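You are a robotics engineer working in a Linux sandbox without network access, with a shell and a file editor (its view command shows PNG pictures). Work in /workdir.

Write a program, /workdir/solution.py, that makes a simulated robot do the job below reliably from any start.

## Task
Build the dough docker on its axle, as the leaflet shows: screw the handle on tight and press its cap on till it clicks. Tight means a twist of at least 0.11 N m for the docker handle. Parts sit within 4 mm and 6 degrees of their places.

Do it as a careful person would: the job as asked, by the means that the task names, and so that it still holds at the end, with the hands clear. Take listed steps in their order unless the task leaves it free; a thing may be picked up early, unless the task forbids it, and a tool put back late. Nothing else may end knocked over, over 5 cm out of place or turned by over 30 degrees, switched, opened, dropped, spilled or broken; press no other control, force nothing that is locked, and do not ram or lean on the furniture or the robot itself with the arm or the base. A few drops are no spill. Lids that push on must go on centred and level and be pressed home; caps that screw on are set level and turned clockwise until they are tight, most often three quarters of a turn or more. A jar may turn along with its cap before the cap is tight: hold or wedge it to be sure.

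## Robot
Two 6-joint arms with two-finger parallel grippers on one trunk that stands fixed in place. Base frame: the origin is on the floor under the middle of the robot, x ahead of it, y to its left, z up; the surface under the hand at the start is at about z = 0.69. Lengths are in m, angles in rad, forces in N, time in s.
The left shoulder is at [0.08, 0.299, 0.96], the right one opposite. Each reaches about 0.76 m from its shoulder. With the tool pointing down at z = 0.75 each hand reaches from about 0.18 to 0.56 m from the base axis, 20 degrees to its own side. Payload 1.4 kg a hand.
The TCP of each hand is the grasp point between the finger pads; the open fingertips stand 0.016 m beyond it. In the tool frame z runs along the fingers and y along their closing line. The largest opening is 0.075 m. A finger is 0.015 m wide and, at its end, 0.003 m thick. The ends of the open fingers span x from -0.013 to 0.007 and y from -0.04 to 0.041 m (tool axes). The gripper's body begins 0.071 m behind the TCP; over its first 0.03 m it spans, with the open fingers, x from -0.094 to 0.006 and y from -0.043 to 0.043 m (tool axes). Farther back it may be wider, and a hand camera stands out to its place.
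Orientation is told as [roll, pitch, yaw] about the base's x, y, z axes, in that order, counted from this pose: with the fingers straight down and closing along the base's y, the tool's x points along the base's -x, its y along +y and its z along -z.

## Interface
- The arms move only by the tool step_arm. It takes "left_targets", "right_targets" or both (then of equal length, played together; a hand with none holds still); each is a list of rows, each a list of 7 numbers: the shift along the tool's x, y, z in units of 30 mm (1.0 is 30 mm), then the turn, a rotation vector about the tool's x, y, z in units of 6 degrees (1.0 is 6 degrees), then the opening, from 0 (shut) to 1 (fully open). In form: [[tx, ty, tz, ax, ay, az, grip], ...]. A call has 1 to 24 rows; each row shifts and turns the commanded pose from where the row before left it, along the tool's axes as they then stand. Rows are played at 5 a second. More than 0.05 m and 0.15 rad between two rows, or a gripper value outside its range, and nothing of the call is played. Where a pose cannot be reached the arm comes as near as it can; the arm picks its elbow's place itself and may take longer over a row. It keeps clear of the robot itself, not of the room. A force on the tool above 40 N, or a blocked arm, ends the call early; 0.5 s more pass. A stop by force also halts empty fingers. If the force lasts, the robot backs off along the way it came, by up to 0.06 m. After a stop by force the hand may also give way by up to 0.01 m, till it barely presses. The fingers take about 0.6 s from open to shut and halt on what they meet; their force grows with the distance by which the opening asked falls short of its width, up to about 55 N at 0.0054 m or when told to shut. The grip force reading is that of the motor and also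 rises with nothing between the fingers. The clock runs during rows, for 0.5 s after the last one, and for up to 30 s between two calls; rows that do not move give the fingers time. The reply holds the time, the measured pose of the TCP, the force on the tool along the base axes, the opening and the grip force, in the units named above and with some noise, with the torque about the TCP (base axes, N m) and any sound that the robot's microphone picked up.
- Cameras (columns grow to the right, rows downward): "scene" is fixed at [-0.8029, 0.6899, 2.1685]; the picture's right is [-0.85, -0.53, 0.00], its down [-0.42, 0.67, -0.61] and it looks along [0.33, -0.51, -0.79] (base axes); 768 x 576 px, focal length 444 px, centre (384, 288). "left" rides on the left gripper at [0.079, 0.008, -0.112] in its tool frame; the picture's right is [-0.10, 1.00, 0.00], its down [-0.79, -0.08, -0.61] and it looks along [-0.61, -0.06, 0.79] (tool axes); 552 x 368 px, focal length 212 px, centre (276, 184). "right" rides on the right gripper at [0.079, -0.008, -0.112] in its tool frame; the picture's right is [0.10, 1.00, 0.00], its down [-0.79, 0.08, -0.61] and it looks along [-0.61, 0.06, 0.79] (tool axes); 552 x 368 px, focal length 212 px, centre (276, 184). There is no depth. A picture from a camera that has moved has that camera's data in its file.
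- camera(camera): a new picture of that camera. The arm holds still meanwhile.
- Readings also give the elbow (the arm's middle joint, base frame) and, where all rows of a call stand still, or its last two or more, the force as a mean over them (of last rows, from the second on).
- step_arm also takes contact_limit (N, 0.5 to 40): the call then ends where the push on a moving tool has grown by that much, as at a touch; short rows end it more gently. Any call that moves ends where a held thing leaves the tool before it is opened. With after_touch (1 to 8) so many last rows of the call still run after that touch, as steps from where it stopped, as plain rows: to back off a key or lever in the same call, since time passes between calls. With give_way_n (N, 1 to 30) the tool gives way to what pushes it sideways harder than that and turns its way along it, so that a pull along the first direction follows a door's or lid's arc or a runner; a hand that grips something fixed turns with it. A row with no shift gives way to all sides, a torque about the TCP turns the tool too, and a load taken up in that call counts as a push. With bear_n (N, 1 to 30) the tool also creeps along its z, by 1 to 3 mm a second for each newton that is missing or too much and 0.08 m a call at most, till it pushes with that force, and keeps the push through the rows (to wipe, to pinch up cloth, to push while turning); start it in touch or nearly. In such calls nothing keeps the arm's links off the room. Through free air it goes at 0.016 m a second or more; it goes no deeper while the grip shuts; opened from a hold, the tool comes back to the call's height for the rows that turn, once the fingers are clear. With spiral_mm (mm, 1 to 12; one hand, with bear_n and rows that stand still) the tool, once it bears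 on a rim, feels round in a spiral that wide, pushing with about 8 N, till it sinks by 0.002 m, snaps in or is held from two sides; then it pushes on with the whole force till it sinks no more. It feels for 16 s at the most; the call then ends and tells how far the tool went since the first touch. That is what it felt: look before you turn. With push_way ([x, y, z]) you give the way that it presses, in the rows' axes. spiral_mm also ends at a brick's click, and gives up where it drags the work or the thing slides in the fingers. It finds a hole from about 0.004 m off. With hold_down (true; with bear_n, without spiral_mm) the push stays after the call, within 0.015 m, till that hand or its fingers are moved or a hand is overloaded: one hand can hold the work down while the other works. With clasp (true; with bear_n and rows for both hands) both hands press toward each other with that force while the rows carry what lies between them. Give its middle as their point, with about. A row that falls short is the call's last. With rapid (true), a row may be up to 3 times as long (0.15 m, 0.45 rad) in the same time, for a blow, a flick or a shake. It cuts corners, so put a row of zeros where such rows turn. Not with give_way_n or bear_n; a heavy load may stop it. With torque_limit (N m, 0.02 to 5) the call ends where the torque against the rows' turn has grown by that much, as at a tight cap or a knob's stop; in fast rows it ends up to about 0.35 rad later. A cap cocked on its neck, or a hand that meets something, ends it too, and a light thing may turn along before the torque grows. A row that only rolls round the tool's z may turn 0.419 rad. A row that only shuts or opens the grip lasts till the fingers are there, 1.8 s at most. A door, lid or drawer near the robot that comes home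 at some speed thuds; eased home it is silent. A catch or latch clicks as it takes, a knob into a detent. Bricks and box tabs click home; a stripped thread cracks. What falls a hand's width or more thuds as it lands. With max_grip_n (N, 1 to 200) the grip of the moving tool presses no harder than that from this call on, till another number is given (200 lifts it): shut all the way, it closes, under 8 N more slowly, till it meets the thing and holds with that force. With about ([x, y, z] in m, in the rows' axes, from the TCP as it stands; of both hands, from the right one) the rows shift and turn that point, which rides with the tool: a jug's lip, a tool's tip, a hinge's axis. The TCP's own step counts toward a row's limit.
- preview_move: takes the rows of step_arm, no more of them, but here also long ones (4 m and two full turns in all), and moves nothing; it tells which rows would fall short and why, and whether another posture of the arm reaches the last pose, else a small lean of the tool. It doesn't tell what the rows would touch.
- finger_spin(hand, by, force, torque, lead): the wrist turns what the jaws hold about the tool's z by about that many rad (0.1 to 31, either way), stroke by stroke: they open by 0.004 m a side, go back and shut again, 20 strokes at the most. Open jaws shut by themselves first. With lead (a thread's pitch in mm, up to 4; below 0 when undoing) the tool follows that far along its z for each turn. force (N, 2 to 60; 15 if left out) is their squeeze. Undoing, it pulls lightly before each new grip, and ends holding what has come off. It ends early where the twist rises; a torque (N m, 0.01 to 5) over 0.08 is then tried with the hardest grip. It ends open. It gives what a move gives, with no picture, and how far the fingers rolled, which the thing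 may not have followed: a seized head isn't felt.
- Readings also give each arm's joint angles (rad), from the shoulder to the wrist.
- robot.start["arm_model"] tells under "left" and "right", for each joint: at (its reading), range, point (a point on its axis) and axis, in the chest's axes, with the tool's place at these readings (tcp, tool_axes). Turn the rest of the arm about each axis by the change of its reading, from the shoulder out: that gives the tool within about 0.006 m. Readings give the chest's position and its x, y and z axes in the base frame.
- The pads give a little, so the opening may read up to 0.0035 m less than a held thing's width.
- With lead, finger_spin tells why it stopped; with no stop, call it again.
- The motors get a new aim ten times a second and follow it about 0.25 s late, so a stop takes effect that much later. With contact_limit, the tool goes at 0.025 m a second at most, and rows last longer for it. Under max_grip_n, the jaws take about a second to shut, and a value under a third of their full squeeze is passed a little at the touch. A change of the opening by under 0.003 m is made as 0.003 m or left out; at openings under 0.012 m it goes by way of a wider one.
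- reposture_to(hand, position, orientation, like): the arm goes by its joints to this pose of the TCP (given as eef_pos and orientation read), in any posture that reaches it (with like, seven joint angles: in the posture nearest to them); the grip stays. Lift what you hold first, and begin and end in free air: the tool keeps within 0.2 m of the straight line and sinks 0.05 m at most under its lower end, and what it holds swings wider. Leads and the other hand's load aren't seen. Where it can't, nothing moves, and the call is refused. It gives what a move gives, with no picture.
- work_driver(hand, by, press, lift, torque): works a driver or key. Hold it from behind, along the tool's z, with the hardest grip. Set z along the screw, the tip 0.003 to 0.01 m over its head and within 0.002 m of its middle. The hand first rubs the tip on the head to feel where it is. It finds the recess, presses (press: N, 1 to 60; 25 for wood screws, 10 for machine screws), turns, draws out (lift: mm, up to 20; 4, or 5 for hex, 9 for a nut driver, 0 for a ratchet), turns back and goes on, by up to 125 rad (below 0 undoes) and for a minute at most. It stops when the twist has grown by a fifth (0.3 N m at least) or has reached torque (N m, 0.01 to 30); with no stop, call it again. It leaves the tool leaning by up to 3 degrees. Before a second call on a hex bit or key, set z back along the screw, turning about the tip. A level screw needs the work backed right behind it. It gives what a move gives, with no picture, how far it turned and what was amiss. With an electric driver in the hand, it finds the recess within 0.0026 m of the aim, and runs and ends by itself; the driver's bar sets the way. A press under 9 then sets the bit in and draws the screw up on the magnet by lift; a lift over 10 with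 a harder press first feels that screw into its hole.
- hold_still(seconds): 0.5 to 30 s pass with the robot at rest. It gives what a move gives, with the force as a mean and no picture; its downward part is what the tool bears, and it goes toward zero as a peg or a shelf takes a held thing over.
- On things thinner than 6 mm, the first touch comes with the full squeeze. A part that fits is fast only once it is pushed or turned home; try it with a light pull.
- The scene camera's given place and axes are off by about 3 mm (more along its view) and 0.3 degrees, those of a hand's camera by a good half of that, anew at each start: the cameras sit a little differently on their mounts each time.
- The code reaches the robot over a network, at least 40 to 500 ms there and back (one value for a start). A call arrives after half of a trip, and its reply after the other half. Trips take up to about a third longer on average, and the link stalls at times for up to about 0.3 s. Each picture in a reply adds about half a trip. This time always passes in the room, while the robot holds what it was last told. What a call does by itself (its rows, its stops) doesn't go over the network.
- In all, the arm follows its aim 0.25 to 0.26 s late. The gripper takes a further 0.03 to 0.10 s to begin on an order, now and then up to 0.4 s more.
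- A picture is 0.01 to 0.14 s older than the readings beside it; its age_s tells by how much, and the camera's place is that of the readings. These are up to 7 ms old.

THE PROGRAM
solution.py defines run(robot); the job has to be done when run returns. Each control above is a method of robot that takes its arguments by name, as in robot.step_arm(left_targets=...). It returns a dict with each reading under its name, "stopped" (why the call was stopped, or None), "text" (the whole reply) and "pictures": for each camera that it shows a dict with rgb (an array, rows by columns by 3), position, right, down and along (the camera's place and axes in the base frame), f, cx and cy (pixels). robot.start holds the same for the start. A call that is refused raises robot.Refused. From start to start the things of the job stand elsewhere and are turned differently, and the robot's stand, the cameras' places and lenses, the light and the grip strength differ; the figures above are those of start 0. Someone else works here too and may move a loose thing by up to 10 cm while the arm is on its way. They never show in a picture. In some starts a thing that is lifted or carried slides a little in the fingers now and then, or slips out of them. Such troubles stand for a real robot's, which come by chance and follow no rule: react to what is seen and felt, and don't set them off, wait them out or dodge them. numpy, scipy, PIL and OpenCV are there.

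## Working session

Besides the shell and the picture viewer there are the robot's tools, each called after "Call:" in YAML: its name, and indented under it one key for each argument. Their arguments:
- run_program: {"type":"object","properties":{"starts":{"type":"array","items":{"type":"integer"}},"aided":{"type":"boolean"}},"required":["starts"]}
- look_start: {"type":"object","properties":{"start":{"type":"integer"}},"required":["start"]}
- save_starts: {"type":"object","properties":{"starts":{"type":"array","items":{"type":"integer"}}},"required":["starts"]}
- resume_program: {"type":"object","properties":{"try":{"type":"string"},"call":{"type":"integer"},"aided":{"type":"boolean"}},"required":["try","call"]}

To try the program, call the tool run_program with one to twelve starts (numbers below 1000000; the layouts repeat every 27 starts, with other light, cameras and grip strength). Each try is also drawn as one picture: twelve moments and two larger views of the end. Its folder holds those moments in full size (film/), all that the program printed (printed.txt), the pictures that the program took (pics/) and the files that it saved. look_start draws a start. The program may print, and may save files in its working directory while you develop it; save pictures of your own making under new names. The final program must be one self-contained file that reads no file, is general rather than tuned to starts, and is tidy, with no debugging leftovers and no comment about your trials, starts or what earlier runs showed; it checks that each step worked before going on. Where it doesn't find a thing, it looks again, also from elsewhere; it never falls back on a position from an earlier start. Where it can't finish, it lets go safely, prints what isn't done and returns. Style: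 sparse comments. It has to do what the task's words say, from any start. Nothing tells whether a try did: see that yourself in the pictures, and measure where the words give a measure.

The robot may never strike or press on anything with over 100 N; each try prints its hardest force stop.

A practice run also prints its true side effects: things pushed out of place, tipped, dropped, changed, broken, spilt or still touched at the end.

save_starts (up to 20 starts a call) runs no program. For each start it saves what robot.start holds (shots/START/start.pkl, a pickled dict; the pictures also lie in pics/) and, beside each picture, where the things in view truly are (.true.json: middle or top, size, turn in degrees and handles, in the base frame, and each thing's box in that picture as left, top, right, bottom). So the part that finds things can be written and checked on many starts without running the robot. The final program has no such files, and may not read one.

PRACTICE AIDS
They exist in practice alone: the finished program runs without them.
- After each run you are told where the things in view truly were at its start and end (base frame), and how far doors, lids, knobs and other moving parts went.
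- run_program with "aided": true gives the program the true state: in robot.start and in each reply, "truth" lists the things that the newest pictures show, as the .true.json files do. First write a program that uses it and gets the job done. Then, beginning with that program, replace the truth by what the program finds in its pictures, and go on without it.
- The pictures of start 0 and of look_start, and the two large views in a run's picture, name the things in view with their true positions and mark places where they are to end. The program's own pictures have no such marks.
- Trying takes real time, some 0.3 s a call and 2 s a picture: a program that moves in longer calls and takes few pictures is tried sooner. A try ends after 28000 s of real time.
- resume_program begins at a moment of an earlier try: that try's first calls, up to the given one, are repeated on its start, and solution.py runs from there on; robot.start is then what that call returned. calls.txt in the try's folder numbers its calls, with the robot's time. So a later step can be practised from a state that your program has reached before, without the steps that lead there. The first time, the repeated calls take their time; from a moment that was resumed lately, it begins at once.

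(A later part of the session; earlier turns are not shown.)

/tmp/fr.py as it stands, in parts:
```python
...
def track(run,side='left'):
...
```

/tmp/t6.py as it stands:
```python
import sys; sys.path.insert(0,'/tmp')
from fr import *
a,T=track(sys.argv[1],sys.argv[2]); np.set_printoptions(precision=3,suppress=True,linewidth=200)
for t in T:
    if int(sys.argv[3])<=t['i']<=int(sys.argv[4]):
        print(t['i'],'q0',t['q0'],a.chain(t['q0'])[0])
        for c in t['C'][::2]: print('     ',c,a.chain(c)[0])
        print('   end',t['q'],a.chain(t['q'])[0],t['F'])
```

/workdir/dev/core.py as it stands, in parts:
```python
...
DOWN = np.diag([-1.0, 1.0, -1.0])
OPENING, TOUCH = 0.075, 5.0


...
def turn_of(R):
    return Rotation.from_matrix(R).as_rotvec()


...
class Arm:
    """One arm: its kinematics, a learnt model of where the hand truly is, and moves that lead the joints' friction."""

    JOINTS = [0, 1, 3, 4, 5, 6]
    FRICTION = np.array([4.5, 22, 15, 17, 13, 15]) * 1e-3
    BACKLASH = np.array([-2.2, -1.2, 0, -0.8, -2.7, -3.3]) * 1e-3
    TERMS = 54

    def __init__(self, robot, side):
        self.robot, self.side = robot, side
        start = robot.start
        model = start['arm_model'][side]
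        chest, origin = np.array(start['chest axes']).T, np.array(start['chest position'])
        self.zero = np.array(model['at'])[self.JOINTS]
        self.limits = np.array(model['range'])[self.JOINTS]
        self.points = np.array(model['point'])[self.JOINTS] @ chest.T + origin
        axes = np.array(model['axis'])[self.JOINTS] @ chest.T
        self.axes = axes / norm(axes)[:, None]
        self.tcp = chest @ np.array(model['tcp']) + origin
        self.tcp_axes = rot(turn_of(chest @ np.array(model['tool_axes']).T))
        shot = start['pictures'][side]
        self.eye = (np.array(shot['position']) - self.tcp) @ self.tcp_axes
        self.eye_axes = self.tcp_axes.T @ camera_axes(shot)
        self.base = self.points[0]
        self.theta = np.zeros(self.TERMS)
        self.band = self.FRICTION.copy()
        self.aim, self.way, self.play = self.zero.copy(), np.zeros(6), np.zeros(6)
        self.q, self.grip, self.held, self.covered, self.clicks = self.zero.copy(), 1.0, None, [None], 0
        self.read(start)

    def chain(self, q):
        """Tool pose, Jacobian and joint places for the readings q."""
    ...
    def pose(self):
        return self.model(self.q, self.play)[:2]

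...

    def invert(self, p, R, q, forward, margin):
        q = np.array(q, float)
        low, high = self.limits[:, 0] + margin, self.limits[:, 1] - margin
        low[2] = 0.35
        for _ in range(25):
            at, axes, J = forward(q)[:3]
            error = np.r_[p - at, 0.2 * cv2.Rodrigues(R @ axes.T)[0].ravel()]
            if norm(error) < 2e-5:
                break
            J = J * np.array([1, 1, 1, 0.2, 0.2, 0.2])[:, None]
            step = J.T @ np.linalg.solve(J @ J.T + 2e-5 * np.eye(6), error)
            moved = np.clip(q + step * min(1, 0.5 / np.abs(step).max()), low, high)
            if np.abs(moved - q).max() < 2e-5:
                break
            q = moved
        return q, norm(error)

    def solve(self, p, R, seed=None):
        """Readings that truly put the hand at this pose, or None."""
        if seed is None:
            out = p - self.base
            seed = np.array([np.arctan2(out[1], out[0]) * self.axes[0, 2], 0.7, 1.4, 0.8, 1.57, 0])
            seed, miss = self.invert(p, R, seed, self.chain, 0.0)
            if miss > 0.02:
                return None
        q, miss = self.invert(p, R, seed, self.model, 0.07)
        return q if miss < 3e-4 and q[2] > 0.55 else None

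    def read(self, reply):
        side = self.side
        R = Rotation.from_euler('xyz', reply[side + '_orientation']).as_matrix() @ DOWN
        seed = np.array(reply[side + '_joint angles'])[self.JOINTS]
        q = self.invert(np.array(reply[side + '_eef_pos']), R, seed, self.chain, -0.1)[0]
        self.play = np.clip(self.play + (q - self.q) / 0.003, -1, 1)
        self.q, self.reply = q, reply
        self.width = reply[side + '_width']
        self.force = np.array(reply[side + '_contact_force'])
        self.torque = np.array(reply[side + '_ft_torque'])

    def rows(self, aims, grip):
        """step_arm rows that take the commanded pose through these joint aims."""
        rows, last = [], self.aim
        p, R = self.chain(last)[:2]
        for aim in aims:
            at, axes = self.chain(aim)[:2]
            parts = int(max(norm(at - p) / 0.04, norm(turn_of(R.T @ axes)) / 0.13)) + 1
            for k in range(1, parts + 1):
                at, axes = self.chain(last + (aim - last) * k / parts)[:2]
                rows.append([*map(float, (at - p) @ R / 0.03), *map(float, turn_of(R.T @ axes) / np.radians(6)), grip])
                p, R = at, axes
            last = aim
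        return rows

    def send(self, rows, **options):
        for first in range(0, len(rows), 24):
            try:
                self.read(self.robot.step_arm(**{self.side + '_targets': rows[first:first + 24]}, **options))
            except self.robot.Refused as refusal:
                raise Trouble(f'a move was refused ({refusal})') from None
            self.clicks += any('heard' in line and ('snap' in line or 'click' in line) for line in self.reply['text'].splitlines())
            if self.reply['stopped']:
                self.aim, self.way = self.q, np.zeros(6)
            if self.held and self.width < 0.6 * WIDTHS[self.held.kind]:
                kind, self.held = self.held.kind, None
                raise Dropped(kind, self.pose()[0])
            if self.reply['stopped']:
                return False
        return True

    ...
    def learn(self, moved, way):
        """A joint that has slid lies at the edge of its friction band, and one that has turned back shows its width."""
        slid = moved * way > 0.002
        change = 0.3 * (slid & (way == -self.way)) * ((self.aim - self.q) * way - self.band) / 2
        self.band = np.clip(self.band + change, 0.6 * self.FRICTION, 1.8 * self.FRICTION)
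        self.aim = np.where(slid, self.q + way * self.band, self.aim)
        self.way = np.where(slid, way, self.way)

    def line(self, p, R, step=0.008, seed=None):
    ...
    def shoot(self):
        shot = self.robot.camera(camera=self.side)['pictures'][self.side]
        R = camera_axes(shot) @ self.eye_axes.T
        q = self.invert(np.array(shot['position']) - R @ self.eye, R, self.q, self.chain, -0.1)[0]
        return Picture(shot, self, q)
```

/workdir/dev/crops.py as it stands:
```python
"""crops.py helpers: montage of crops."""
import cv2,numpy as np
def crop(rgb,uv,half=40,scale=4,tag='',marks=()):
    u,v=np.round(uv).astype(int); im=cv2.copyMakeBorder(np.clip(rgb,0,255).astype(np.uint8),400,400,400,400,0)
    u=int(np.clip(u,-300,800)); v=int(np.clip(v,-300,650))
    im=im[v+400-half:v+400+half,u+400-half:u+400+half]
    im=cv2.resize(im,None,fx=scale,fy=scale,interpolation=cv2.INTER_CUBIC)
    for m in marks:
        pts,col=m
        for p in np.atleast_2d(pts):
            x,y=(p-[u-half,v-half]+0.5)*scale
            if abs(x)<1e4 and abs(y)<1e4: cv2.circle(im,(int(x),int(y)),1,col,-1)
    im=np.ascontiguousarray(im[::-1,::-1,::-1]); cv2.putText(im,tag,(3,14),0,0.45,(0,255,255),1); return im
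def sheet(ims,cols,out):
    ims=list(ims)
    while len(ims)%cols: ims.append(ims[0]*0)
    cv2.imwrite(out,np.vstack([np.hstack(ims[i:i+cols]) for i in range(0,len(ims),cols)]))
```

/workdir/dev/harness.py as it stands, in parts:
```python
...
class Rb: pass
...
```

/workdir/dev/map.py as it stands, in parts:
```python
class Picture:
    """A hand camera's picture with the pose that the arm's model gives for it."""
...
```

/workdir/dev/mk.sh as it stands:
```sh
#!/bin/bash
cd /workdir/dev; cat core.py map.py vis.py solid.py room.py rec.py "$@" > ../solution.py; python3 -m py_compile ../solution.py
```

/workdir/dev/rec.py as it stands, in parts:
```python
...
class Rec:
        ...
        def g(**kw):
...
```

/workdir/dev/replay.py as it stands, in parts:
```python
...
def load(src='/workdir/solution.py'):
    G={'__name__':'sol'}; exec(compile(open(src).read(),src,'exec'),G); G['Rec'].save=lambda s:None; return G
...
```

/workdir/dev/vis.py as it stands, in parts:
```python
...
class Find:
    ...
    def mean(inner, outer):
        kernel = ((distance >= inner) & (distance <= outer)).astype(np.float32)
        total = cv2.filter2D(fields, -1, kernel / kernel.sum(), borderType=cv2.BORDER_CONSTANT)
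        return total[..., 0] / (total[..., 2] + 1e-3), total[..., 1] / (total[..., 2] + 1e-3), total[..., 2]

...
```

```bash
cd /workdir; cat /tmp/t4.py; python3 - <<'E'
import pickle
s=pickle.load(open('shots/0/start.pkl','rb'))
import numpy as np
for side in('left','right'):
    m=s['arm_model'][side]
    for k,v in m.items(): print(side,k,np.round(np.array(v),3).tolist() if not isinstance(v,str) else v)
print(s['text'])
E
```

```text
import pickle,re,sys,glob,json
sys.path.insert(0,'/workdir/dev'); from replay import *
G=load(); globals().update({k:v for k,v in G.items() if k[0]!='_'})
class Rb: pass
def layout(st):
    T={}
    for s in [k for k in range(29) if k%27==st]:
      for f in glob.glob(f'/workdir/shots/{s}/pics/*.true.json'):
        for t in json.load(open(f))['things']: T[str(np.round(t['centre'],2))]=t
    T=list(T.values()); fl=max([t['centre'] for t in T if t['name']=='end flange'],key=lambda c:c[1])
    return T,np.array([fl[0]+0.105,fl[1]-0.035,0.919])
if __name__=='__main__':
  for st in range(27):
    rb=Rb(); rb.start=pickle.load(open(f'/workdir/shots/{st}/start.pkl','rb')); T,axle=layout(st)
    arms=[Arm(rb,'left'),Arm(rb,'right')]; room=Room(arms); room.axle=axle
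    for a in arms: a.q=np.r_[-0.6,Room.TUCKED,1.57,0]
    room.posts={'axle':(axle,0.029,0.92),'block':(axle,0.05,0.75),'handle':(axle+[0.075,-0.325,0],0.018,0.775)}
    def best(a,p,lean,w):
        out=p-a.base; az=np.arctan2(out[1],out[0]); b=-9
        for yaw in az+np.arange(-9,10)*0.21:
            R=tool(yaw,lean); q=a.solve(p-R@PINCH,R)
            if q is None: continue
            q2=a.solve(p-R@PINCH+0.04*UP,R,q)
            if q2 is None: continue
            b=max(b,min(room.gaps(a,k,w)[0].min() for k in (q,q2)))
            if b>0.02: break
        return b
    o=''
    for t in T:
        k=NM.get(t['name'])
        if not k: continue
        p=np.array(t['centre']); w=min(0.075,2*reach_of(k)+0.014)
        if best(arms[0],p,0.4,w)>0.012: continue
        L=[best(arms[0],p,l,w) for l in (0.0,0.2,0.4,0.6)]; R=[best(arms[1],p,l,w) for l in (0.0,0.2,0.4,0.6)]
        if k=='spacer' and max(R)>0.015: o+=' s'; continue
        o+='\n   %s %s rel %s L %s R %s'%(k,p[:2],(p-axle)[:2].round(3),[int(max(x*1e3,-99)) for x in L],[int(max(x*1e3,-99)) for x in R])
    print(st,axle[:2].round(3),len(T),o)
left at [0.041, 0.221, 0.0, 1.625, 1.29, 1.572, 0.018]
left range [[-2.583, 3.019], [-1.536, 2.059], [0.0, 0.0], [0.035, 3.054], [-1.536, 1.536], [0.035, 3.107], [-2.059, 2.059]]
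left point [[0.06, 0.3, -0.041], [0.08, 0.299, 0.0], [0.08, 0.299, 0.0], [0.138, 0.297, 0.258], [0.39, 0.286, 0.249], [0.43, 0.285, 0.175], [0.39, 0.287, 0.139]]
left axis [[0.0, 0.0, -1.0], [0.041, 0.999, 0.0], [0.0, 0.0, 0.0], [0.041, 0.999, 0.0], [0.041, 0.999, 0.0], [0.999, -0.041, 0.004], [-0.005, -0.001, 1.0]]Traceback (most recent call last):
    return bound(*args, **kwds)
numpy._core._exceptions._UFuncOutputCastingError: Cannot cast ufunc 'multiply' output from dtype('float64') to dtype('bool') with casting rule 'same_kind'

During handling of the above exception, another exception occurred:

Traceback (most recent call last):
  File "<stdin>", line 6, in <module>
numpy._core._exceptions._UFuncOutputCastingError: Cannot cast ufunc 'multiply' output from dtype('float64') to dtype('bool') with casting rule 'same_kind'
```

```bash
cd /tmp; python3 t6.py 016_start2 left 154 157; python3 fr.py 016_start2 118 158 | cut -c1-200; python3 - <<'E'
import pickle
L=pickle.load(open('/workdir/runs/016_start2/log.pkl','rb'))
print(L[156][2]['text']); print({k:v for k,v in L[156][2].items() if k not in('text','pictures','truth')})
E
```

```text
154 q0 [0.716 1.442 0.507 0.857 1.894 0.648] [ 0.514 -0.059  0.721]
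      [0.711 1.489 0.522 0.91  1.887 0.644] [ 0.493 -0.038  0.689]
      [0.711 1.488 0.52  0.914 1.887 0.644] [ 0.493 -0.038  0.691]
      [0.711 1.489 0.515 0.914 1.888 0.644] [ 0.494 -0.039  0.691]
   end [0.716 1.448 0.494 0.864 1.894 0.648] [ 0.514 -0.059  0.721] [-1.7  1.   4.8]
155 q0 [0.716 1.448 0.494 0.864 1.894 0.648] [ 0.514 -0.059  0.721]
      [0.711 1.489 0.515 0.914 1.888 0.644] [ 0.494 -0.039  0.691]
      [0.711 1.489 0.515 0.914 1.888 0.644] [ 0.494 -0.039  0.691]
   end [0.716 1.449 0.494 0.864 1.891 0.651] [ 0.514 -0.059  0.721] [-1.3  0.8  5. ]
156 q0 [0.716 1.449 0.494 0.864 1.891 0.651] [ 0.514 -0.059  0.721]
      [0.711 1.489 0.515 0.914 1.888 0.644] [ 0.494 -0.039  0.691]
      [0.711 1.46  0.492 0.948 1.881 0.645] [ 0.498 -0.043  0.712]
      [0.694 1.431 0.425 0.967 1.878 0.636] [ 0.518 -0.049  0.746]
      [0.673 1.41  0.35  1.008 1.874 0.624] [ 0.535 -0.047  0.778]
      [0.649 1.35  0.35  1.025 1.869 0.611] [ 0.547 -0.039  0.811]
      [0.624 1.332 0.35  1.069 1.864 0.596] [ 0.548 -0.022  0.819]
      [0.599 0.953 0.573 0.841 1.858 0.582] [ 0.585 -0.03   0.986]
      [0.575 1.216 0.35  1.099 1.853 0.565] [ 0.568 -0.001  0.882]
      [0.552 1.152 0.35  1.098 1.848 0.549] [0.577 0.008 0.919]
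      [0.534 0.576 0.765 0.692 1.845 0.538] [0.577 0.021 1.155]
      [0.518 1.01  0.35  1.06  1.842 0.523] [0.593 0.022 1.005]
      [0.513 0.748 0.35  0.808 1.841 0.519] [0.598 0.023 1.204]
      [0.506 1.037 0.35  1.048 1.834 0.507] [0.599 0.027 0.99 ]
   end [0.664 1.345 0.35  0.958 1.881 0.63 ] [ 0.556 -0.055  0.819] [-0.3  0.5 -0.4]
157 q0 [0.664 1.345 0.35  0.958 1.881 0.63 ] [ 0.556 -0.055  0.819]
      [0.506 1.037 0.35  1.048 1.834 0.507] [0.599 0.027 0.99 ]
      [0.494 0.879 0.35  0.868 1.823 0.477] [0.618 0.024 1.113]
      [0.481 0.763 0.602 0.716 1.809 0.441] [0.62  0.032 1.107]
      [0.465 0.714 0.807 0.632 1.793 0.4  ] [0.617 0.043 1.065]
      [0.448 0.683 0.984 0.565 1.776 0.356] [0.609 0.056 1.021]
      [0.43  0.66  1.148 0.505 1.758 0.31 ] [0.597 0.073 0.976]
      [0.412 0.642 1.305 0.45  1.74  0.263] [0.579 0.091 0.932]
      [0.393 0.627 1.455 0.399 1.722 0.215] [0.557 0.111 0.891]
      [0.375 0.614 1.596 0.353 1.704 0.169] [0.53  0.13  0.853]
      [0.357 0.603 1.726 0.311 1.688 0.125] [0.501 0.15  0.821]
      [0.341 0.592 1.845 0.275 1.673 0.085] [0.471 0.168 0.795]
      [0.326 0.583 1.949 0.243 1.659 0.048] [0.443 0.183 0.774]
      [0.314 0.575 2.036 0.218 1.648 0.018] [0.417 0.197 0.759]
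   end [ 0.597  0.757  1.903 -0.165  1.717  0.224] [0.464 0.043 0.745] [ 0.3 -0.8  1. ]
119 10 dc [  -1.0   84.8  -14.0 -123.6    6.6    1.5] dq [  -2.1   94.3  -33.7 -115.2    5.6    8.6] c-q [  -8.7   27.3  -21.7  -13.3   16.3    6.1] Fz 1 
120 6 dc [  -3.3  -73.6   76.7   -1.5    0.1    0.2] dq [  -3.2  -27.5   68.0  -29.6    0.3   -2.9] c-q [  -8.7  -18.9  -13.0   14.7   16.0    9.2] Fz -1 
121 4 dc [   0.0  -15.1   20.4   -0.2    0.0   -2.9] dq [  -0.1   -1.4    2.7    1.2    3.1    0.7] c-q [  -8.6  -32.5    4.8   13.3   12.9    5.6] Fz -1 
122 8 dc [  14.3   85.8  -20.4  -12.0  -25.7  -25.6] dq [   6.2   13.8   16.5   -1.4   -3.1   -6.4] c-q [  -0.5   39.5  -32.1    2.6   -9.7  -13.6] Fz 0 
123 4 dc [  -0.1   17.7    4.1   -1.7    0.0   -0.0] dq [  -0.9    7.8   -8.3    4.5   -1.2   -4.2] c-q [   0.3   49.4  -19.7   -3.6   -8.5   -9.5] Fz 4 
124 4 dc [   0.6   16.7  -43.2    5.3    0.0   -0.0] dq [   0.8   28.6  -57.8   21.4   -1.4   -3.3] c-q [   0.2   37.5   -5.1  -19.7   -7.1   -6.2] Fz 4 
125 4 dc [   0.9    2.5  -12.5   21.5   -0.1    0.0] dq [   0.6    7.2  -15.6    7.5   -1.1    1.2] c-q [   0.5   32.8   -2.1   -5.7   -6.1   -7.3] Fz 3 
126 4 dc [  -1.1    0.3   -7.8    7.8    0.0    1.1] dq [   0.4    1.1   -1.8   -0.8    1.4   -0.0] c-q [  -1.0   31.9   -8.1    2.9   -7.5   -6.1] Fz 2 
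128 4 dc [  -0.0    6.7   -7.6   -0.6    0.0   -0.0] dq [   0.2    6.7  -13.0    6.3    0.1    0.2] c-q [  -1.2   31.9   -2.8   -4.1   -7.5   -6.3] Fz 2 
129 4 dc [  -0.0    4.8  -10.4    5.3    0.0    0.2] dq [   0.1    0.9   -1.8    0.9    0.0    0.1] c-q [  -1.3   35.8  -11.4    0.3   -7.6   -6.3] Fz 2 
130 6 dc [  -9.5    5.2   -2.3   -0.2    0.2    0.0] dq [  -5.3   -1.3    3.2   -3.2   -1.7   -0.7] c-q [  -5.5   42.3  -16.8    3.4   -5.7   -5.6] Fz 4 
131 4 dc [   0.0    2.2    3.7   -0.5   -0.0    0.0] dq [   0.0   -8.2   16.7   -8.5    0.0    0.0] c-q [  -5.5   52.7  -29.8   11.4   -5.7   -5.6] Fz 5 
132 4 dc [   0.1   -2.3   11.2   -0.4   -0.0    0.0] dq [   1.2    9.9  -20.0   11.1    1.3   -0.4] c-q [  -6.7   40.4    1.4   -0.0   -7.1   -5.2] Fz 5 
133 4 dc [   1.2    3.9   -9.4   11.1   -0.1    0.0] dq [  -1.0    5.8  -12.3    7.9   -1.5   -0.6] c-q [  -4.5   38.5    4.3    3.2   -5.6   -4.6] Fz 5 
134 6 dc [  -0.0    0.6   -8.7    8.4   -0.0   -0.0] dq [   0.5    8.3  -17.5   10.6    1.8    0.9] c-q [  -4.9   30.8   13.1    1.0   -7.3   -5.5] Fz 4 
135 4 dc [   0.0    0.4   -5.2   11.0   -0.0    0.0] dq [  -0.3  -16.8   33.9  -17.2   -0.1   -0.3] c-q [  -4.7   47.9  -26.0   29.3   -7.3   -5.2] Fz 4 
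136 4 dc [   0.0  -12.6   20.6    2.1   -0.0    0.0] dq [  -0.0   -2.0    3.7   -1.7   -0.0   -0.0] c-q [  -4.6   37.3   -9.1   33.1   -7.3   -5.1] Fz 5 
137 4 dc [   0.0    0.8    4.8   -1.0   -0.0    0.0] dq [   0.4   16.4  -33.4   17.3   -1.1   -1.4] c-q [  -5.0   21.7   29.2   14.8   -6.2   -3.7] Fz 4 
138 4 dc [   0.0    3.7   -8.2   15.1   -0.0    0.0] dq [  -0.7   -8.4   18.0   -9.8   -0.2   -0.7] c-q [  -4.3   33.7    3.1   39.6   -6.0   -3.0] Fz 3 
139 4 dc [   0.0   -4.0   14.5   -0.4   -0.0    0.0] dq [   0.4    8.1  -16.9   11.3    1.5    2.0] c-q [  -4.7   21.6   34.4   28.0   -7.5   -5.0] Fz 4 
140 4 dc [  -0.0    4.7  -10.9   10.5   -0.0    0.0] dq [  -0.1   -6.0   12.2   -6.3   -0.0   -0.1] c-q [  -4.7   32.3   11.3   44.7   -7.5   -4.9] Fz 5 
141 4 dc [   0.0   -2.0   10.2   -0.9   -0.0    0.0] dq [  -0.3   -1.6    3.6   -2.1   -0.1   -0.3] c-q [  -4.4   31.8   17.9   45.9   -7.4   -4.7] Fz 4 
142 4 dc [   0.0    1.9    4.6   -2.3   -0.0    0.0] dq [   0.2   -7.9   15.4   -7.4    0.1    0.2] c-q [  -4.6   41.6    7.1   51.1   -7.5   -4.8] Fz 5 
143 4 dc [   0.0   -1.4   11.5   -1.7   -0.0    0.0] dq [   0.5    3.9   -7.5    3.8    0.2    0.5] c-q [  -5.1   36.3   26.1   45.5   -7.7   -5.3] Fz 5 
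144 4 dc [  -0.0    7.0  -16.2    3.0    0.0   -0.0] dq [  -0.7   -2.5    5.2   -2.9   -0.2   -0.7] c-q [  -4.4   45.9    4.7   51.4   -7.5   -4.7] Fz 5 
145 4 dc [   0.0    0.1    6.3   -1.4   -0.0    0.0] dq [   0.5    8.5  -17.2    9.4   -0.8   -0.3] c-q [  -4.9   37.4   28.2   40.6   -6.7   -4.4] Fz 4 
146 4 dc [  -0.0    6.4  -14.2    5.6    0.0   -0.0] dq [  -0.4   -8.2   10.3   -8.3    0.4   -0.3] c-q [  -4.6   52.0    3.6   54.5   -7.1   -4.1] Fz 4 
147 4 dc [   0.0   -3.4   13.1   -0.8   -0.0    0.0] dq [   0.2   -1.6    9.7   -1.6    0.0   -0.7] c-q [  -4.7   50.2    7.1   55.3   -7.2   -3.4] Fz 6 
148 4 dc [   0.0    1.9    4.1   -2.4   -0.0    0.0] dq [  -0.1    7.1  -13.7    6.6   -0.0   -0.1] c-q [  -4.7   45.1   24.9   46.3   -7.2   -3.4] Fz 5 
149 4 dc [  -0.0   -1.6  -12.9    9.3    0.0   -0.0] dq [   0.5    3.0   -7.7    4.9    0.2    0.5] c-q [  -5.2   40.5   19.6   50.7   -7.3   -3.9] Fz 5 
150 4 dc [  -0.0    2.2   -6.2    4.9   -0.0    0.0] dq [  -0.2   -2.9    6.0   -3.1   -0.1   -0.2] c-q [  -5.1   45.6    7.4   58.7   -7.3   -3.8] Fz 5 
151 4 dc [   0.0    0.2    7.2   -2.1   -0.0    0.0] dq [  -0.5    4.0   -8.2    5.7   -1.4   -0.1] c-q [  -4.5   41.9   22.9   51.0   -5.9   -3.7] Fz 5 
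152 4 dc [  -0.0    5.9  -16.2    5.7    0.0   -0.0] dq [   0.7   -2.5    4.3   -1.6    0.2    0.7] c-q [  -5.3   50.3    2.3   58.3   -6.2   -4.4] Fz 4 
153 4 dc [   0.0    1.4    4.8   -2.2   -0.0    0.0] dq [   0.0    4.4   -8.2    3.8    0.0    0.0] c-q [  -5.3   47.2   15.4   52.2   -6.2   -4.4] Fz 5 
154 4 dc [  -0.0    0.0   -7.7    4.3    0.0   -0.0] dq [  -0.2    6.1  -12.9    6.7   -0.1   -0.2] c-q [  -5.1   41.2   20.5   49.8   -6.1   -4.3] Fz 5 
155 2 dc [   0.0    0.0    0.0    0.0    0.0    0.0] dq [  -0.2    0.8   -0.4    0.2   -2.7    2.6] c-q [  -4.9   40.4   20.9   49.6   -3.4   -6.9] Fz 5 
156 24 dc [-205.4 -452.5 -164.7  134.3  -53.1 -137.4] dq [ -51.8 -103.8 -143.9   93.3   -9.9  -21.1] c-q [-158.6 -308.2    0.0   90.6  -46.6 -123.2] Fz -0 
157 24 dc [-191.9 -462.3 1686.4 -830.1 -186.6 -488.6] dq [ -67.0 -588.3 1553.0 -1122.3 -164.4 -405.8] c-q [-283.4 -182.1  133.4  382.7  -68.8 -205.9] Fz 1 STOP
158 24 dc [  -4.7 -384.6 -242.0  594.3   -3.2   -4.9] dq [  -0.1 -281.3 -300.9  602.9    8.8    4.9] c-q [  -4.6 -103.4   58.9   -8.6  -11.9   -9.9] Fz -2 
clock: 326.2
left_eef_pos: [0.5582, -0.0574, 0.8246]
left_orientation: [-0.082, -0.58, 0.07]
left_contact_force: [-0.3, 0.5, -0.4]
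left_ft_torque: [-0.04, -0.05, 0.01]
left_width: 0.0248
left_grip_force: 35.2
left_joint angles: [0.665, 1.365, 0.0, 0.295, 0.979, 1.88, 0.63]
left_elbow: [0.279, 0.128, 1.0141]
left hand out of reach, approached as far as the arm can: row 8 (row 8: the arm is stretched; short by 0.011 m and 0.017 rad)
right_eef_pos: [0.2946, -0.43, 1.0469]
right_orientation: [0.002, -0.391, -0.518]
right_contact_force: [0.8, 0.1, 0.0]
right_ft_torque: [0.0, 0.0, 0.01]
right_width: 0.0749
right_grip_force: 0.2
right_joint angles: [-0.506, -0.175, 0.0, 1.723, 1.204, 1.573, 0.01]
right_elbow: [0.0371, -0.2869, 1.2199]
left joints allow a turn about the tool's z of: [0.0, -1.396]
chest position: [-0.0, -0.0002, 0.96]
chest axes: [[1.0, 0.0, 0.0], [0.0, 1.0, 0.0], [0.0, 0.0, 1.0]]
{'stopped': None, 'clock': 326.2, 'left_eef_pos': [0.5582, -0.0574, 0.8246], 'left_orientation': [-0.082, -0.58, 0.07], 'left_contact_force': [-0.3, 0.5, -0.4], 'left_ft_torque': [-0.04, -0.05, 0.01], 'left_width': 0.0248, 'left_grip_force': 35.2, 'left_joint angles': [0.665, 1.365, 0.0, 0.295, 0.979, 1.88, 0.63], 'left_elbow': [0.279, 0.128, 1.0141], 'left hand out of reach, approached as far as the arm can': 'row 8 (row 8: the arm is stretched; short by 0.011 m and 0.017 rad)', 'right_eef_pos': [0.2946, -0.43, 1.0469], 'right_orientation': [0.002, -0.391, -0.518], 'right_contact_force': [0.8, 0.1, 0.0], 'right_ft_torque': [0.0, 0.0, 0.01], 'right_width': 0.0749, 'right_grip_force': 0.2, 'right_joint angles': [-0.506, -0.175, 0.0, 1.723, 1.204, 1.573, 0.01], 'right_elbow': [0.0371, -0.2869, 1.2199], "left joints allow a turn about the tool's z of": [0.0, -1.396], 'chest position': [-0.0, -0.0002, 0.96], 'chest axes': [[1.0, 0.0, 0.0], [0.0, 1.0, 0.0], [0.0, 0.0, 1.0]]}
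```

```bash
cd /tmp; cat > t7.py <<'E'
import sys; sys.path.insert(0,'/workdir/dev')
from harness import *
L=pickle.load(open('/workdir/runs/016_start2/log.pkl','rb'))
rb=Rb(); rb.start=L[0][2]
a=Arm(rb,'right')
J=np.array([r['right_joint angles'] for n,k,r in L[45:150] if 'right_eef_pos' in r]); P=np.array([r['right_eef_pos']+r['right_orientation'] for n,k,r in L[45:150] if 'right_eef_pos' in r])
print(len(J),'joints sd',J.std(0)*1e3,'pose sd',P.std(0)*1e3)
F=np.array([r['right_contact_force'] for n,k,r in L[45:150] if 'right_eef_pos' in r]); print(F.mean(0),F.std(0))
a=Arm(rb,'left')
for i in list(range(100,156)):
    n,k,r=L[i]
    if n=='step_arm':
        a.read(r); j=np.array(r['left_joint angles'])[a.JOINTS]
        print(i,j,((a.q-j)*1e3).round(1),r['left_eef_pos'],r['left_orientation'],r['left_contact_force'][2])
print([k for k in L[118][2]], L[118][2]['pictures']['left']['position'])
E
python3 t7.py
```

```text
90 joints sd [0.9165 3.396  0.     1.9439 2.0783 1.4756 2.4651] pose sd [1.0918 0.2227 0.3473 0.9418 0.4844 3.581 ]
[ 0.3144 -0.1122  0.0722] [0.4855 0.5146 0.516 ]
101 [ 0.473  0.539  1.161  1.108  1.471 -0.262] [-1.4 -0.5  0.8  0.6 -0.4 -0.2] [0.4536, 0.093, 0.9732] [-0.007, -0.347, -0.75] -1.6
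102 [ 0.557  0.658  0.988  1.154  1.51  -0.18 ] [-0.4 -1.   2.5 -1.5 -0.5  1.2] [0.4577, 0.0494, 0.969] [0.003, -0.347, -0.747] -0.1
104 [ 0.56   0.654  1.08   1.054  1.506 -0.183] [ 0.1 -0.7  1.  -0.8 -0.8 -0.2] [0.4607, 0.045, 0.9484] [0.003, -0.36, -0.756] -0.3
106 [ 0.56   0.654  1.086  1.051  1.506 -0.183] [ 0.6 -0.1 -1.2 -0.4  0.1  1.1] [0.4604, 0.045, 0.9471] [0.003, -0.358, -0.755] 1.4
107 [ 0.56   0.651  1.089  1.047  1.504 -0.183] [-0.6 -0.2  0.1  1.7  0.2 -0.8] [0.4602, 0.0455, 0.9473] [0.002, -0.359, -0.756] 0.8
108 [ 0.56   0.651  1.103  1.047  1.504 -0.183] [-0.3 -0.7 -0.1  1.6  0.7 -1.4] [0.4576, 0.0471, 0.9435] [0.0, -0.346, -0.756] 0.1
109 [ 0.56   0.651  1.101  1.049  1.504 -0.183] [-0.1  0.3 -1.4  0.8  1.3  0.7] [0.4579, 0.0468, 0.944] [0.0, -0.347, -0.754] -0.8
110 [ 0.56   0.651  1.098  1.047  1.504 -0.183] [-0.5 -0.9  1.3  0.4  0.1 -0.4] [0.4585, 0.0465, 0.9447] [0.0, -0.351, -0.755] -0.8
111 [ 0.557  0.653  1.152  0.998  1.51  -0.183] [-0.8 -1.5  3.9 -0.4 -1.1 -0.2] [0.4587, 0.0491, 0.9295] [0.003, -0.342, -0.751] 1.8
112 [ 0.559  0.681  1.333  0.796  1.511 -0.182] [-0.5 -1.7  2.7 -1.2 -0.1  1.6] [0.4577, 0.0487, 0.8728] [0.003, -0.337, -0.75] 0.3
113 [ 0.559  0.684  1.333  0.798  1.511 -0.182] [-0.5 -0.8 -0.4  0.2 -0.4  1.3] [0.4575, 0.0488, 0.8718] [0.002, -0.333, -0.75] 0.7
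114 [ 0.534  0.482  1.6    0.745  1.503 -0.204] [-1.2 -0.5  1.1  0.   0.2 -1. ] [0.4194, 0.0851, 0.8842] [0.0, -0.321, -0.749] 0.5
116 [0.744 1.108 0.766 0.949 1.827 0.518] [-1.7 -0.3  2.7 -0.1 -0.7  0.8] [0.4767, -0.0543, 0.8211] [0.059, -0.4, -0.195] -0.1
117 [0.719 1.304 0.567 0.946 1.892 0.656] [-0.3 -3.   5.4 -2.2 -0.5 -0. ] [0.5065, -0.0552, 0.7758] [0.047, -0.45, -0.021] 1.4
119 [0.717 1.393 0.545 0.824 1.897 0.663] [-0.5  2.2 -6.3  4.6  0.1  1.6] [0.5207, -0.0651, 0.7392] [0.007, -0.495, 0.009] 0.6
120 [0.714 1.374 0.593 0.806 1.899 0.663] [-0.7 -6.2 13.7 -7.  -1.6 -1.3] [0.5178, -0.0599, 0.7356] [0.017, -0.487, 0.005] -1.3
121 [0.714 1.367 0.607 0.801 1.901 0.663] [-0.8 -0.7  2.4 -0.7 -0.5 -0.6] [0.5176, -0.059, 0.7356] [0.021, -0.487, 0.005] -0.6
122 [0.719 1.382 0.621 0.803 1.899 0.656] [ 0.4 -1.8  4.8 -4.1 -1.5  0. ] [0.5094, -0.057, 0.723] [0.043, -0.463, -0.018] 0.1
123 [0.719 1.388 0.62  0.803 1.897 0.653] [-0.5 -0.1 -2.5  0.4 -0.7 -1.2] [0.5092, -0.0562, 0.7209] [0.047, -0.459, -0.023] 3.6
124 [0.719 1.421 0.552 0.829 1.894 0.649] [ 0.3 -4.4  7.8 -4.2  0.9 -0.5] [0.5121, -0.0595, 0.721] [0.042, -0.464, -0.025] 4.5
125 [0.721 1.422 0.546 0.831 1.895 0.649] [-1.1  1.8 -1.8  1.3 -1.2  0.7] [0.5124, -0.0605, 0.7212] [0.04, -0.464, -0.024] 3.1
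126 [0.721 1.428 0.538 0.834 1.895 0.649] [-0.7 -3.1  4.4 -2.4  0.2  0.7] [0.5127, -0.0608, 0.7212] [0.04, -0.466, -0.024] 2.1
128 [0.721 1.433 0.525 0.84  1.895 0.649] [-0.5 -1.4  4.4 -2.1  0.3  0.9] [0.513, -0.0612, 0.721] [0.04, -0.466, -0.024] 2.5
129 [0.721 1.433 0.525 0.84  1.895 0.649] [-0.3 -0.5  2.6 -1.2  0.3  1. ] [0.513, -0.0613, 0.721] [0.04, -0.466, -0.024] 2.5
130 [0.716 1.435 0.522 0.84  1.894 0.649] [-0.7 -3.8  8.8 -4.4 -0.4  0.3] [0.5149, -0.0592, 0.7209] [0.038, -0.466, -0.019] 4.0
131 [0.716 1.426 0.541 0.831 1.894 0.649] [-0.6 -3.   6.5 -4.  -0.4  0.3] [0.5144, -0.0588, 0.7209] [0.038, -0.466, -0.019] 4.6
132 [0.717 1.435 0.525 0.84  1.895 0.649] [-0.4 -2.   2.5 -1.9 -0.1 -0.1] [0.5145, -0.0595, 0.7208] [0.04, -0.466, -0.021] 4.8
133 [0.716 1.44  0.513 0.846 1.894 0.649] [-0.4 -1.2  2.2 -0.  -0.6 -0.7] [0.5148, -0.0593, 0.7208] [0.04, -0.464, -0.021] 5.3
134 [0.716 1.449 0.496 0.857 1.894 0.649] [ 0.  -1.9  1.7 -0.4  1.2  0.2] [0.515, -0.0595, 0.7209] [0.042, -0.464, -0.021] 4.0
135 [0.716 1.433 0.527 0.841 1.894 0.649] [-0.2 -2.7  4.6 -1.6  1.1 -0. ] [0.5142, -0.0586, 0.721] [0.042, -0.464, -0.021] 4.4
136 [0.716 1.431 0.529 0.841 1.895 0.649] [-0.3 -2.7  6.3 -3.3  0.1 -0. ] [0.5141, -0.0585, 0.7211] [0.042, -0.464, -0.021] 4.6
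137 [0.717 1.445 0.501 0.855 1.895 0.649] [-0.9 -0.2  0.8 -0.  -1.1 -1.4] [0.5147, -0.0595, 0.721] [0.042, -0.463, -0.023] 3.6
138 [0.716 1.436 0.518 0.846 1.894 0.648] [-0.6  0.4  1.8 -0.8 -0.3 -1.2] [0.5145, -0.0588, 0.7208] [0.042, -0.463, -0.023] 3.2
139 [0.716 1.44  0.513 0.85  1.895 0.648] [ -0.2   4.5 -10.1   6.5   0.1   0.9] [0.5145, -0.0589, 0.7208] [0.044, -0.462, -0.022] 3.8
140 [0.716 1.433 0.525 0.845 1.895 0.648] [-0.2  5.5 -9.8  5.2  0.1  0.8] [0.5142, -0.0586, 0.7208] [0.044, -0.462, -0.022] 4.6
141 [0.716 1.433 0.525 0.843 1.894 0.648] [-0.5  4.  -6.3  5.1  1.   0.6] [0.5142, -0.0584, 0.7207] [0.044, -0.462, -0.022] 3.8
142 [0.716 1.426 0.539 0.836 1.894 0.648] [-0.3  3.1 -4.9  4.7  1.1  0.7] [0.5137, -0.0581, 0.7209] [0.044, -0.462, -0.022] 4.6
143 [0.717 1.431 0.529 0.841 1.895 0.648] [-0.8  1.9 -2.4  3.5  0.3  1.3] [0.5137, -0.0585, 0.7208] [0.044, -0.462, -0.022] 4.7
144 [0.716 1.431 0.532 0.841 1.894 0.648] [-0.4 -0.6 -0.2  0.6  1.1  0.6] [0.5138, -0.0581, 0.7208] [0.044, -0.462, -0.022] 5.2
145 [0.717 1.442 0.511 0.852 1.895 0.648] [-1.  -3.1  3.6 -1.  -0.7  0.3] [0.5139, -0.0587, 0.7207] [0.044, -0.461, -0.023] 4.4
146 [0.716 1.435 0.515 0.848 1.894 0.648] [-0.3 -4.3 10.  -5.3  0.6  0. ] [0.5149, -0.0592, 0.7226] [0.04, -0.466, -0.021] 4.4
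147 [0.717 1.433 0.525 0.846 1.895 0.648] [-1.1 -3.9  9.6 -4.9 -0.3 -0.6] [0.5134, -0.058, 0.7207] [0.045, -0.461, -0.024] 6.1
148 [0.716 1.443 0.506 0.857 1.894 0.648] [-0.2 -6.8 15.  -9.3  0.7 -0.7] [0.5138, -0.0583, 0.7205] [0.045, -0.461, -0.024] 5.1
149 [0.717 1.447 0.497 0.86  1.895 0.648] [-0.6 -7.9 16.3 -7.4 -0.2 -0.1] [0.5138, -0.0587, 0.7209] [0.045, -0.461, -0.024] 5.2
150 [0.717 1.443 0.504 0.857 1.895 0.648] [-0.8 -6.8 15.3 -7.5 -0.2 -0.3] [0.5137, -0.0585, 0.7209] [0.045, -0.461, -0.024] 4.6
151 [0.716 1.443 0.504 0.857 1.894 0.648] [-0.3 -2.8  7.  -1.8 -0.6 -0.4] [0.5137, -0.0584, 0.7208] [0.045, -0.459, -0.024] 4.9
152 [0.717 1.442 0.508 0.857 1.894 0.648] [-0.6 -4.3  7.3 -3.4 -0.3  0.4] [0.5133, -0.0586, 0.721] [0.045, -0.459, -0.024] 4.2
153 [0.717 1.447 0.497 0.862 1.894 0.648] [-0.5 -4.9 10.1 -4.5 -0.3  0.4] [0.5135, -0.0588, 0.7208] [0.045, -0.459, -0.024] 5.3
154 [0.717 1.454 0.483 0.869 1.894 0.648] [-0.7 -5.8 11.3 -4.8 -0.4  0.2] [0.5139, -0.059, 0.7209] [0.045, -0.459, -0.024] 4.8
155 [0.716 1.449 0.494 0.864 1.89  0.651] [ 0.1 -0.  -0.1  0.4  0.9 -0.2] [0.5136, -0.0593, 0.7205] [0.042, -0.457, -0.021] 5.0
['stopped', 'text', 'taken', 'truth', 'pictures'] [ 0.3868 -0.0493  0.8427]
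```

```bash
cd /workdir/dev; python3 - <<'E'
import re
s=open('core.py').read()
s=s.replace('''OPENING, TOUCH = 0.075, 5.0
''','''OPENING, TOUCH = 0.075, 4.0
''')
s=s.replace('''        self.aim, self.way, self.play = self.zero.copy(), np.zeros(6), np.zeros(6)
        self.q, self.grip, self.held, self.covered, self.clicks = self.zero.copy(), 1.0, None, [None], 0
        self.read(start)
''','''        self.q, self.play = self.zero.copy(), np.zeros(6)
        self.grip, self.held, self.covered, self.clicks = 1.0, None, [None], 0
        self.read(start)
        self.restart()

    def restart(self):
        """Take the command to be where the arm is."""
        self.aim, self.sag, self.way = self.q, np.zeros(6), np.zeros(6)
''')
s=s.replace('''    def solve(self, p, R, seed=None):
        """Readings that truly put the hand at this pose, or None."""''','''    def solve(self, p, R, seed=None, elbow=0.43):
        """Readings that truly put the hand at this pose with the elbow bent at least so far, or None."""''')
s=s.replace("return q if miss < 3e-4 and q[2] > 0.55 else None","return q if miss < 3e-4 and q[2] > elbow else None")
s=s.replace('''    def read(self, reply):
        side = self.side
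        R = Rotation.from_euler('xyz', reply[side + '_orientation']).as_matrix() @ DOWN
        seed = np.array(reply[side + '_joint angles'])[self.JOINTS]
        q = self.invert(np.array(reply[side + '_eef_pos']), R, seed, self.chain, -0.1)[0]
''','''    def blend(self, p, R):
        """The coarse joint readings, refined by a reading of the tool's pose."""
        at, axes, J, _ = self.chain(self.joints)
        J = J * self.LEVERS[:, None]
        return self.joints + np.linalg.solve(J.T @ J + 0.02 * np.eye(6), J.T @ (self.LEVERS * np.r_[p - at, turn_of(R @ axes.T)]))

    def read(self, reply):
        side = self.side
        self.joints = np.array(reply[side + '_joint angles'])[self.JOINTS]
        q = self.blend(reply[side + '_eef_pos'], Rotation.from_euler('xyz', reply[side + '_orientation']).as_matrix() @ DOWN)
''')
s=s.replace('''    TERMS = 54
''','''    LEVERS = np.array([1, 1, 1, 0.2, 0.2, 0.2])
    TERMS = 54
''')
s=s.replace('''    def invert(self, p, R, q, forward, margin):''','''    def invert(self, p, R, q, forward, margin):''')
s=s.replace('''            error = np.r_[p - at, 0.2 * cv2.Rodrigues(R @ axes.T)[0].ravel()]''','''            error = self.LEVERS * np.r_[p - at, cv2.Rodrigues(R @ axes.T)[0].ravel()]''')
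s=s.replace('''            J = J * np.array([1, 1, 1, 0.2, 0.2, 0.2])[:, None]''','''            J = J * self.LEVERS[:, None]''')
s=s.replace('''        rows, last = [], self.aim
        p, R = self.chain(last)[:2]
        for aim in aims:
''','''        rows, last = [], self.aim + self.sag
        p, R = self.chain(last)[:2]
        for aim in aims + self.sag:
''')
s=s.replace('''            if self.reply['stopped']:
                self.aim, self.way = self.q, np.zeros(6)
            if self.held''','''            stopped = self.reply['stopped'] or 'out of reach' in self.reply['text']
            if stopped:
                self.restart()
            if self.held''')
s=s.replace('''            if self.reply['stopped']:
                return False''','''            if stopped:
                return False''')
s=s.replace('''        self.aim = np.where(slid, self.q + way * self.band, self.aim)
        self.way = np.where(slid, way, self.way)
''','''        excess = slid * (self.aim - self.q - way * self.band)
        self.aim, self.sag, self.way = self.aim - excess, self.sag + excess, np.where(slid, way, self.way)
''')
s=s.replace('''        self.aim, self.way = self.q, np.zeros(6)

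    def jaws''','''        self.restart()

    def jaws''')
s=s.replace('''        q = self.invert(np.array(shot['position']) - R @ self.eye, R, self.q, self.chain, -0.1)[0]
        return Picture(shot, self, q)''','''        return Picture(shot, self, self.blend(shot['position'] - R @ self.eye, R))''')
open('core.py','w').write(s)
E
./mk.sh job.py; cat > /tmp/t8.py <<'E'
import sys; sys.path.insert(0,'/tmp')
from fr import *
np.set_printoptions(precision=1,suppress=True,linewidth=220,formatter={'float':lambda x:'%6.1f'%x})
for run in sys.argv[1:]:
  for side in('left','right'):
    a,T=track(run,side); rows=[]
    for t in T:
        if t['stop']: break
        dq=t['q']-t['q0']; last=t['C'][-1]-t['C'][max(0,len(t['C'])-7)]
        if abs(t['F'][2])<2.6 and len(t['C'])<24 and np.abs(t['C'][-1]-t['C'][-2]).max()<1e-4:
            rows.append((np.where((np.abs(dq)>0.004)&(dq*last>0),np.sign(dq),0),t['C'][-1]-t['q'],t['F'][2]))
    if len(rows)<10: continue
    W=np.array([r[0] for r in rows]); C=np.array([r[1] for r in rows])*1e3
    f=lambda g,s:np.array([g(C[W[:,j]==s,j]) if (W[:,j]==s).any() else 0 for j in range(6)],float)
    print(run,side,len(rows),'+',f(np.median,1),'sd',f(np.std,1)); print('                  -',f(np.median,-1),'sd',f(np.std,-1))
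E
cd /tmp; python3 t8.py 015_start0 015_start1 016_start1 016_start2 016_start3 016_start4
```

```text
015_start0 left 205 + [   1.5   18.9    8.6   19.5   11.5   14.5] sd [   3.6    8.5    6.1    8.7    4.3    3.2]
                  - [  -7.0  -23.5  -16.7  -10.9  -15.2  -15.5] sd [   2.9    6.7   10.1    7.5    3.4    2.5]
015_start0 right 30 + [   6.5   19.8   11.8   16.9   14.3   11.7] sd [   4.0    4.6    5.1    9.0    2.6    2.0]
                  - [ -10.5  -20.7   -8.8  -14.3   -8.3  -17.8] sd [   3.4   12.7    7.8    4.0    2.2    2.9]
015_start1 left 57 + [   5.2   20.5   13.5   15.6    8.4   10.1] sd [   4.0    4.1    5.4    4.5    2.8    3.0]
                  - [  -6.1  -25.2  -13.1  -20.0  -12.1  -11.9] sd [   2.4    6.7    5.2    8.5    2.9    2.9]
015_start1 right 11 + [   5.7   14.4    9.8   11.5    9.7   14.5] sd [   4.3    3.5   10.8    3.0    2.4   12.7]
                  - [  -7.3  -16.9  -15.9  -19.2  -10.4  -12.6] sd [   1.2    4.0    4.6    3.4    7.9    3.5]
016_start1 left 107 + [   4.3   22.9    9.8   13.1    8.1   10.9] sd [   2.6    5.3    6.5    3.2    4.0    2.9]
                  - [  -9.1  -27.2  -15.4  -17.5  -12.9  -10.7] sd [   2.5    5.8    8.5    5.8    2.7    1.9]
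016_start1 right 63 + [   4.7   21.8   15.2    7.0    8.9   11.2] sd [   2.4    5.9    8.9   10.4    5.2   10.8]
                  - [  -5.1  -38.1  -13.5  -14.4  -15.7  -13.2] sd [   3.3   10.8    9.5    5.7    2.5    3.8]
016_start2 left 73 + [   5.0   19.4    6.7   13.6   11.8   12.7] sd [   3.2    7.4    7.5    4.5    2.5    3.1]
                  - [  -6.4  -27.9  -14.0   -9.1  -10.5  -11.5] sd [   2.5    6.9   10.1    7.1    1.9    2.3]
016_start2 right 32 + [   5.3   36.7   13.2    9.7   12.0   15.3] sd [   5.2   16.5   10.1    9.0    3.8    1.6]
                  - [ -11.7  -22.9  -21.9   -7.6  -11.2  -11.8] sd [   4.3   21.5    6.4    6.1    4.0    4.3]
016_start3 left 217 + [  11.6   28.7    0.8   13.7   17.0   13.3] sd [   3.2   11.8   16.2   13.6    7.9    2.7]
                  - [   2.6  -22.9  -25.0   -9.0  -10.6   -7.1] sd [   5.0    8.8   21.3   11.7    2.7    3.2]
016_start3 right 48 + [   9.4   17.1   14.4   20.2   12.4   16.4] sd [   3.0    2.8    4.2    4.3    4.1    2.2]
                  - [   0.6  -36.2  -21.1  -17.3  -12.0  -10.9] sd [   3.8   11.0    5.7    5.7    3.4    1.7]
016_start4 left 71 + [   2.7   19.6    8.6   13.0    9.9   10.3] sd [   3.0    9.0   10.5    8.7    3.2    1.6]
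                  - [  -6.7  -31.8  -16.3  -13.0  -11.7  -13.0] sd [   3.2   12.8   13.9   10.3    2.6    2.7]
016_start4 right 55 + [   6.4   26.2    7.0   11.0   12.7   12.5] sd [   2.1    6.2    6.2    8.6    2.3    2.6]
                  - [  -4.3  -29.9  -17.2  -11.1  -13.8  -12.4] sd [   2.6   11.7    9.9    4.6    2.3    2.6]
```

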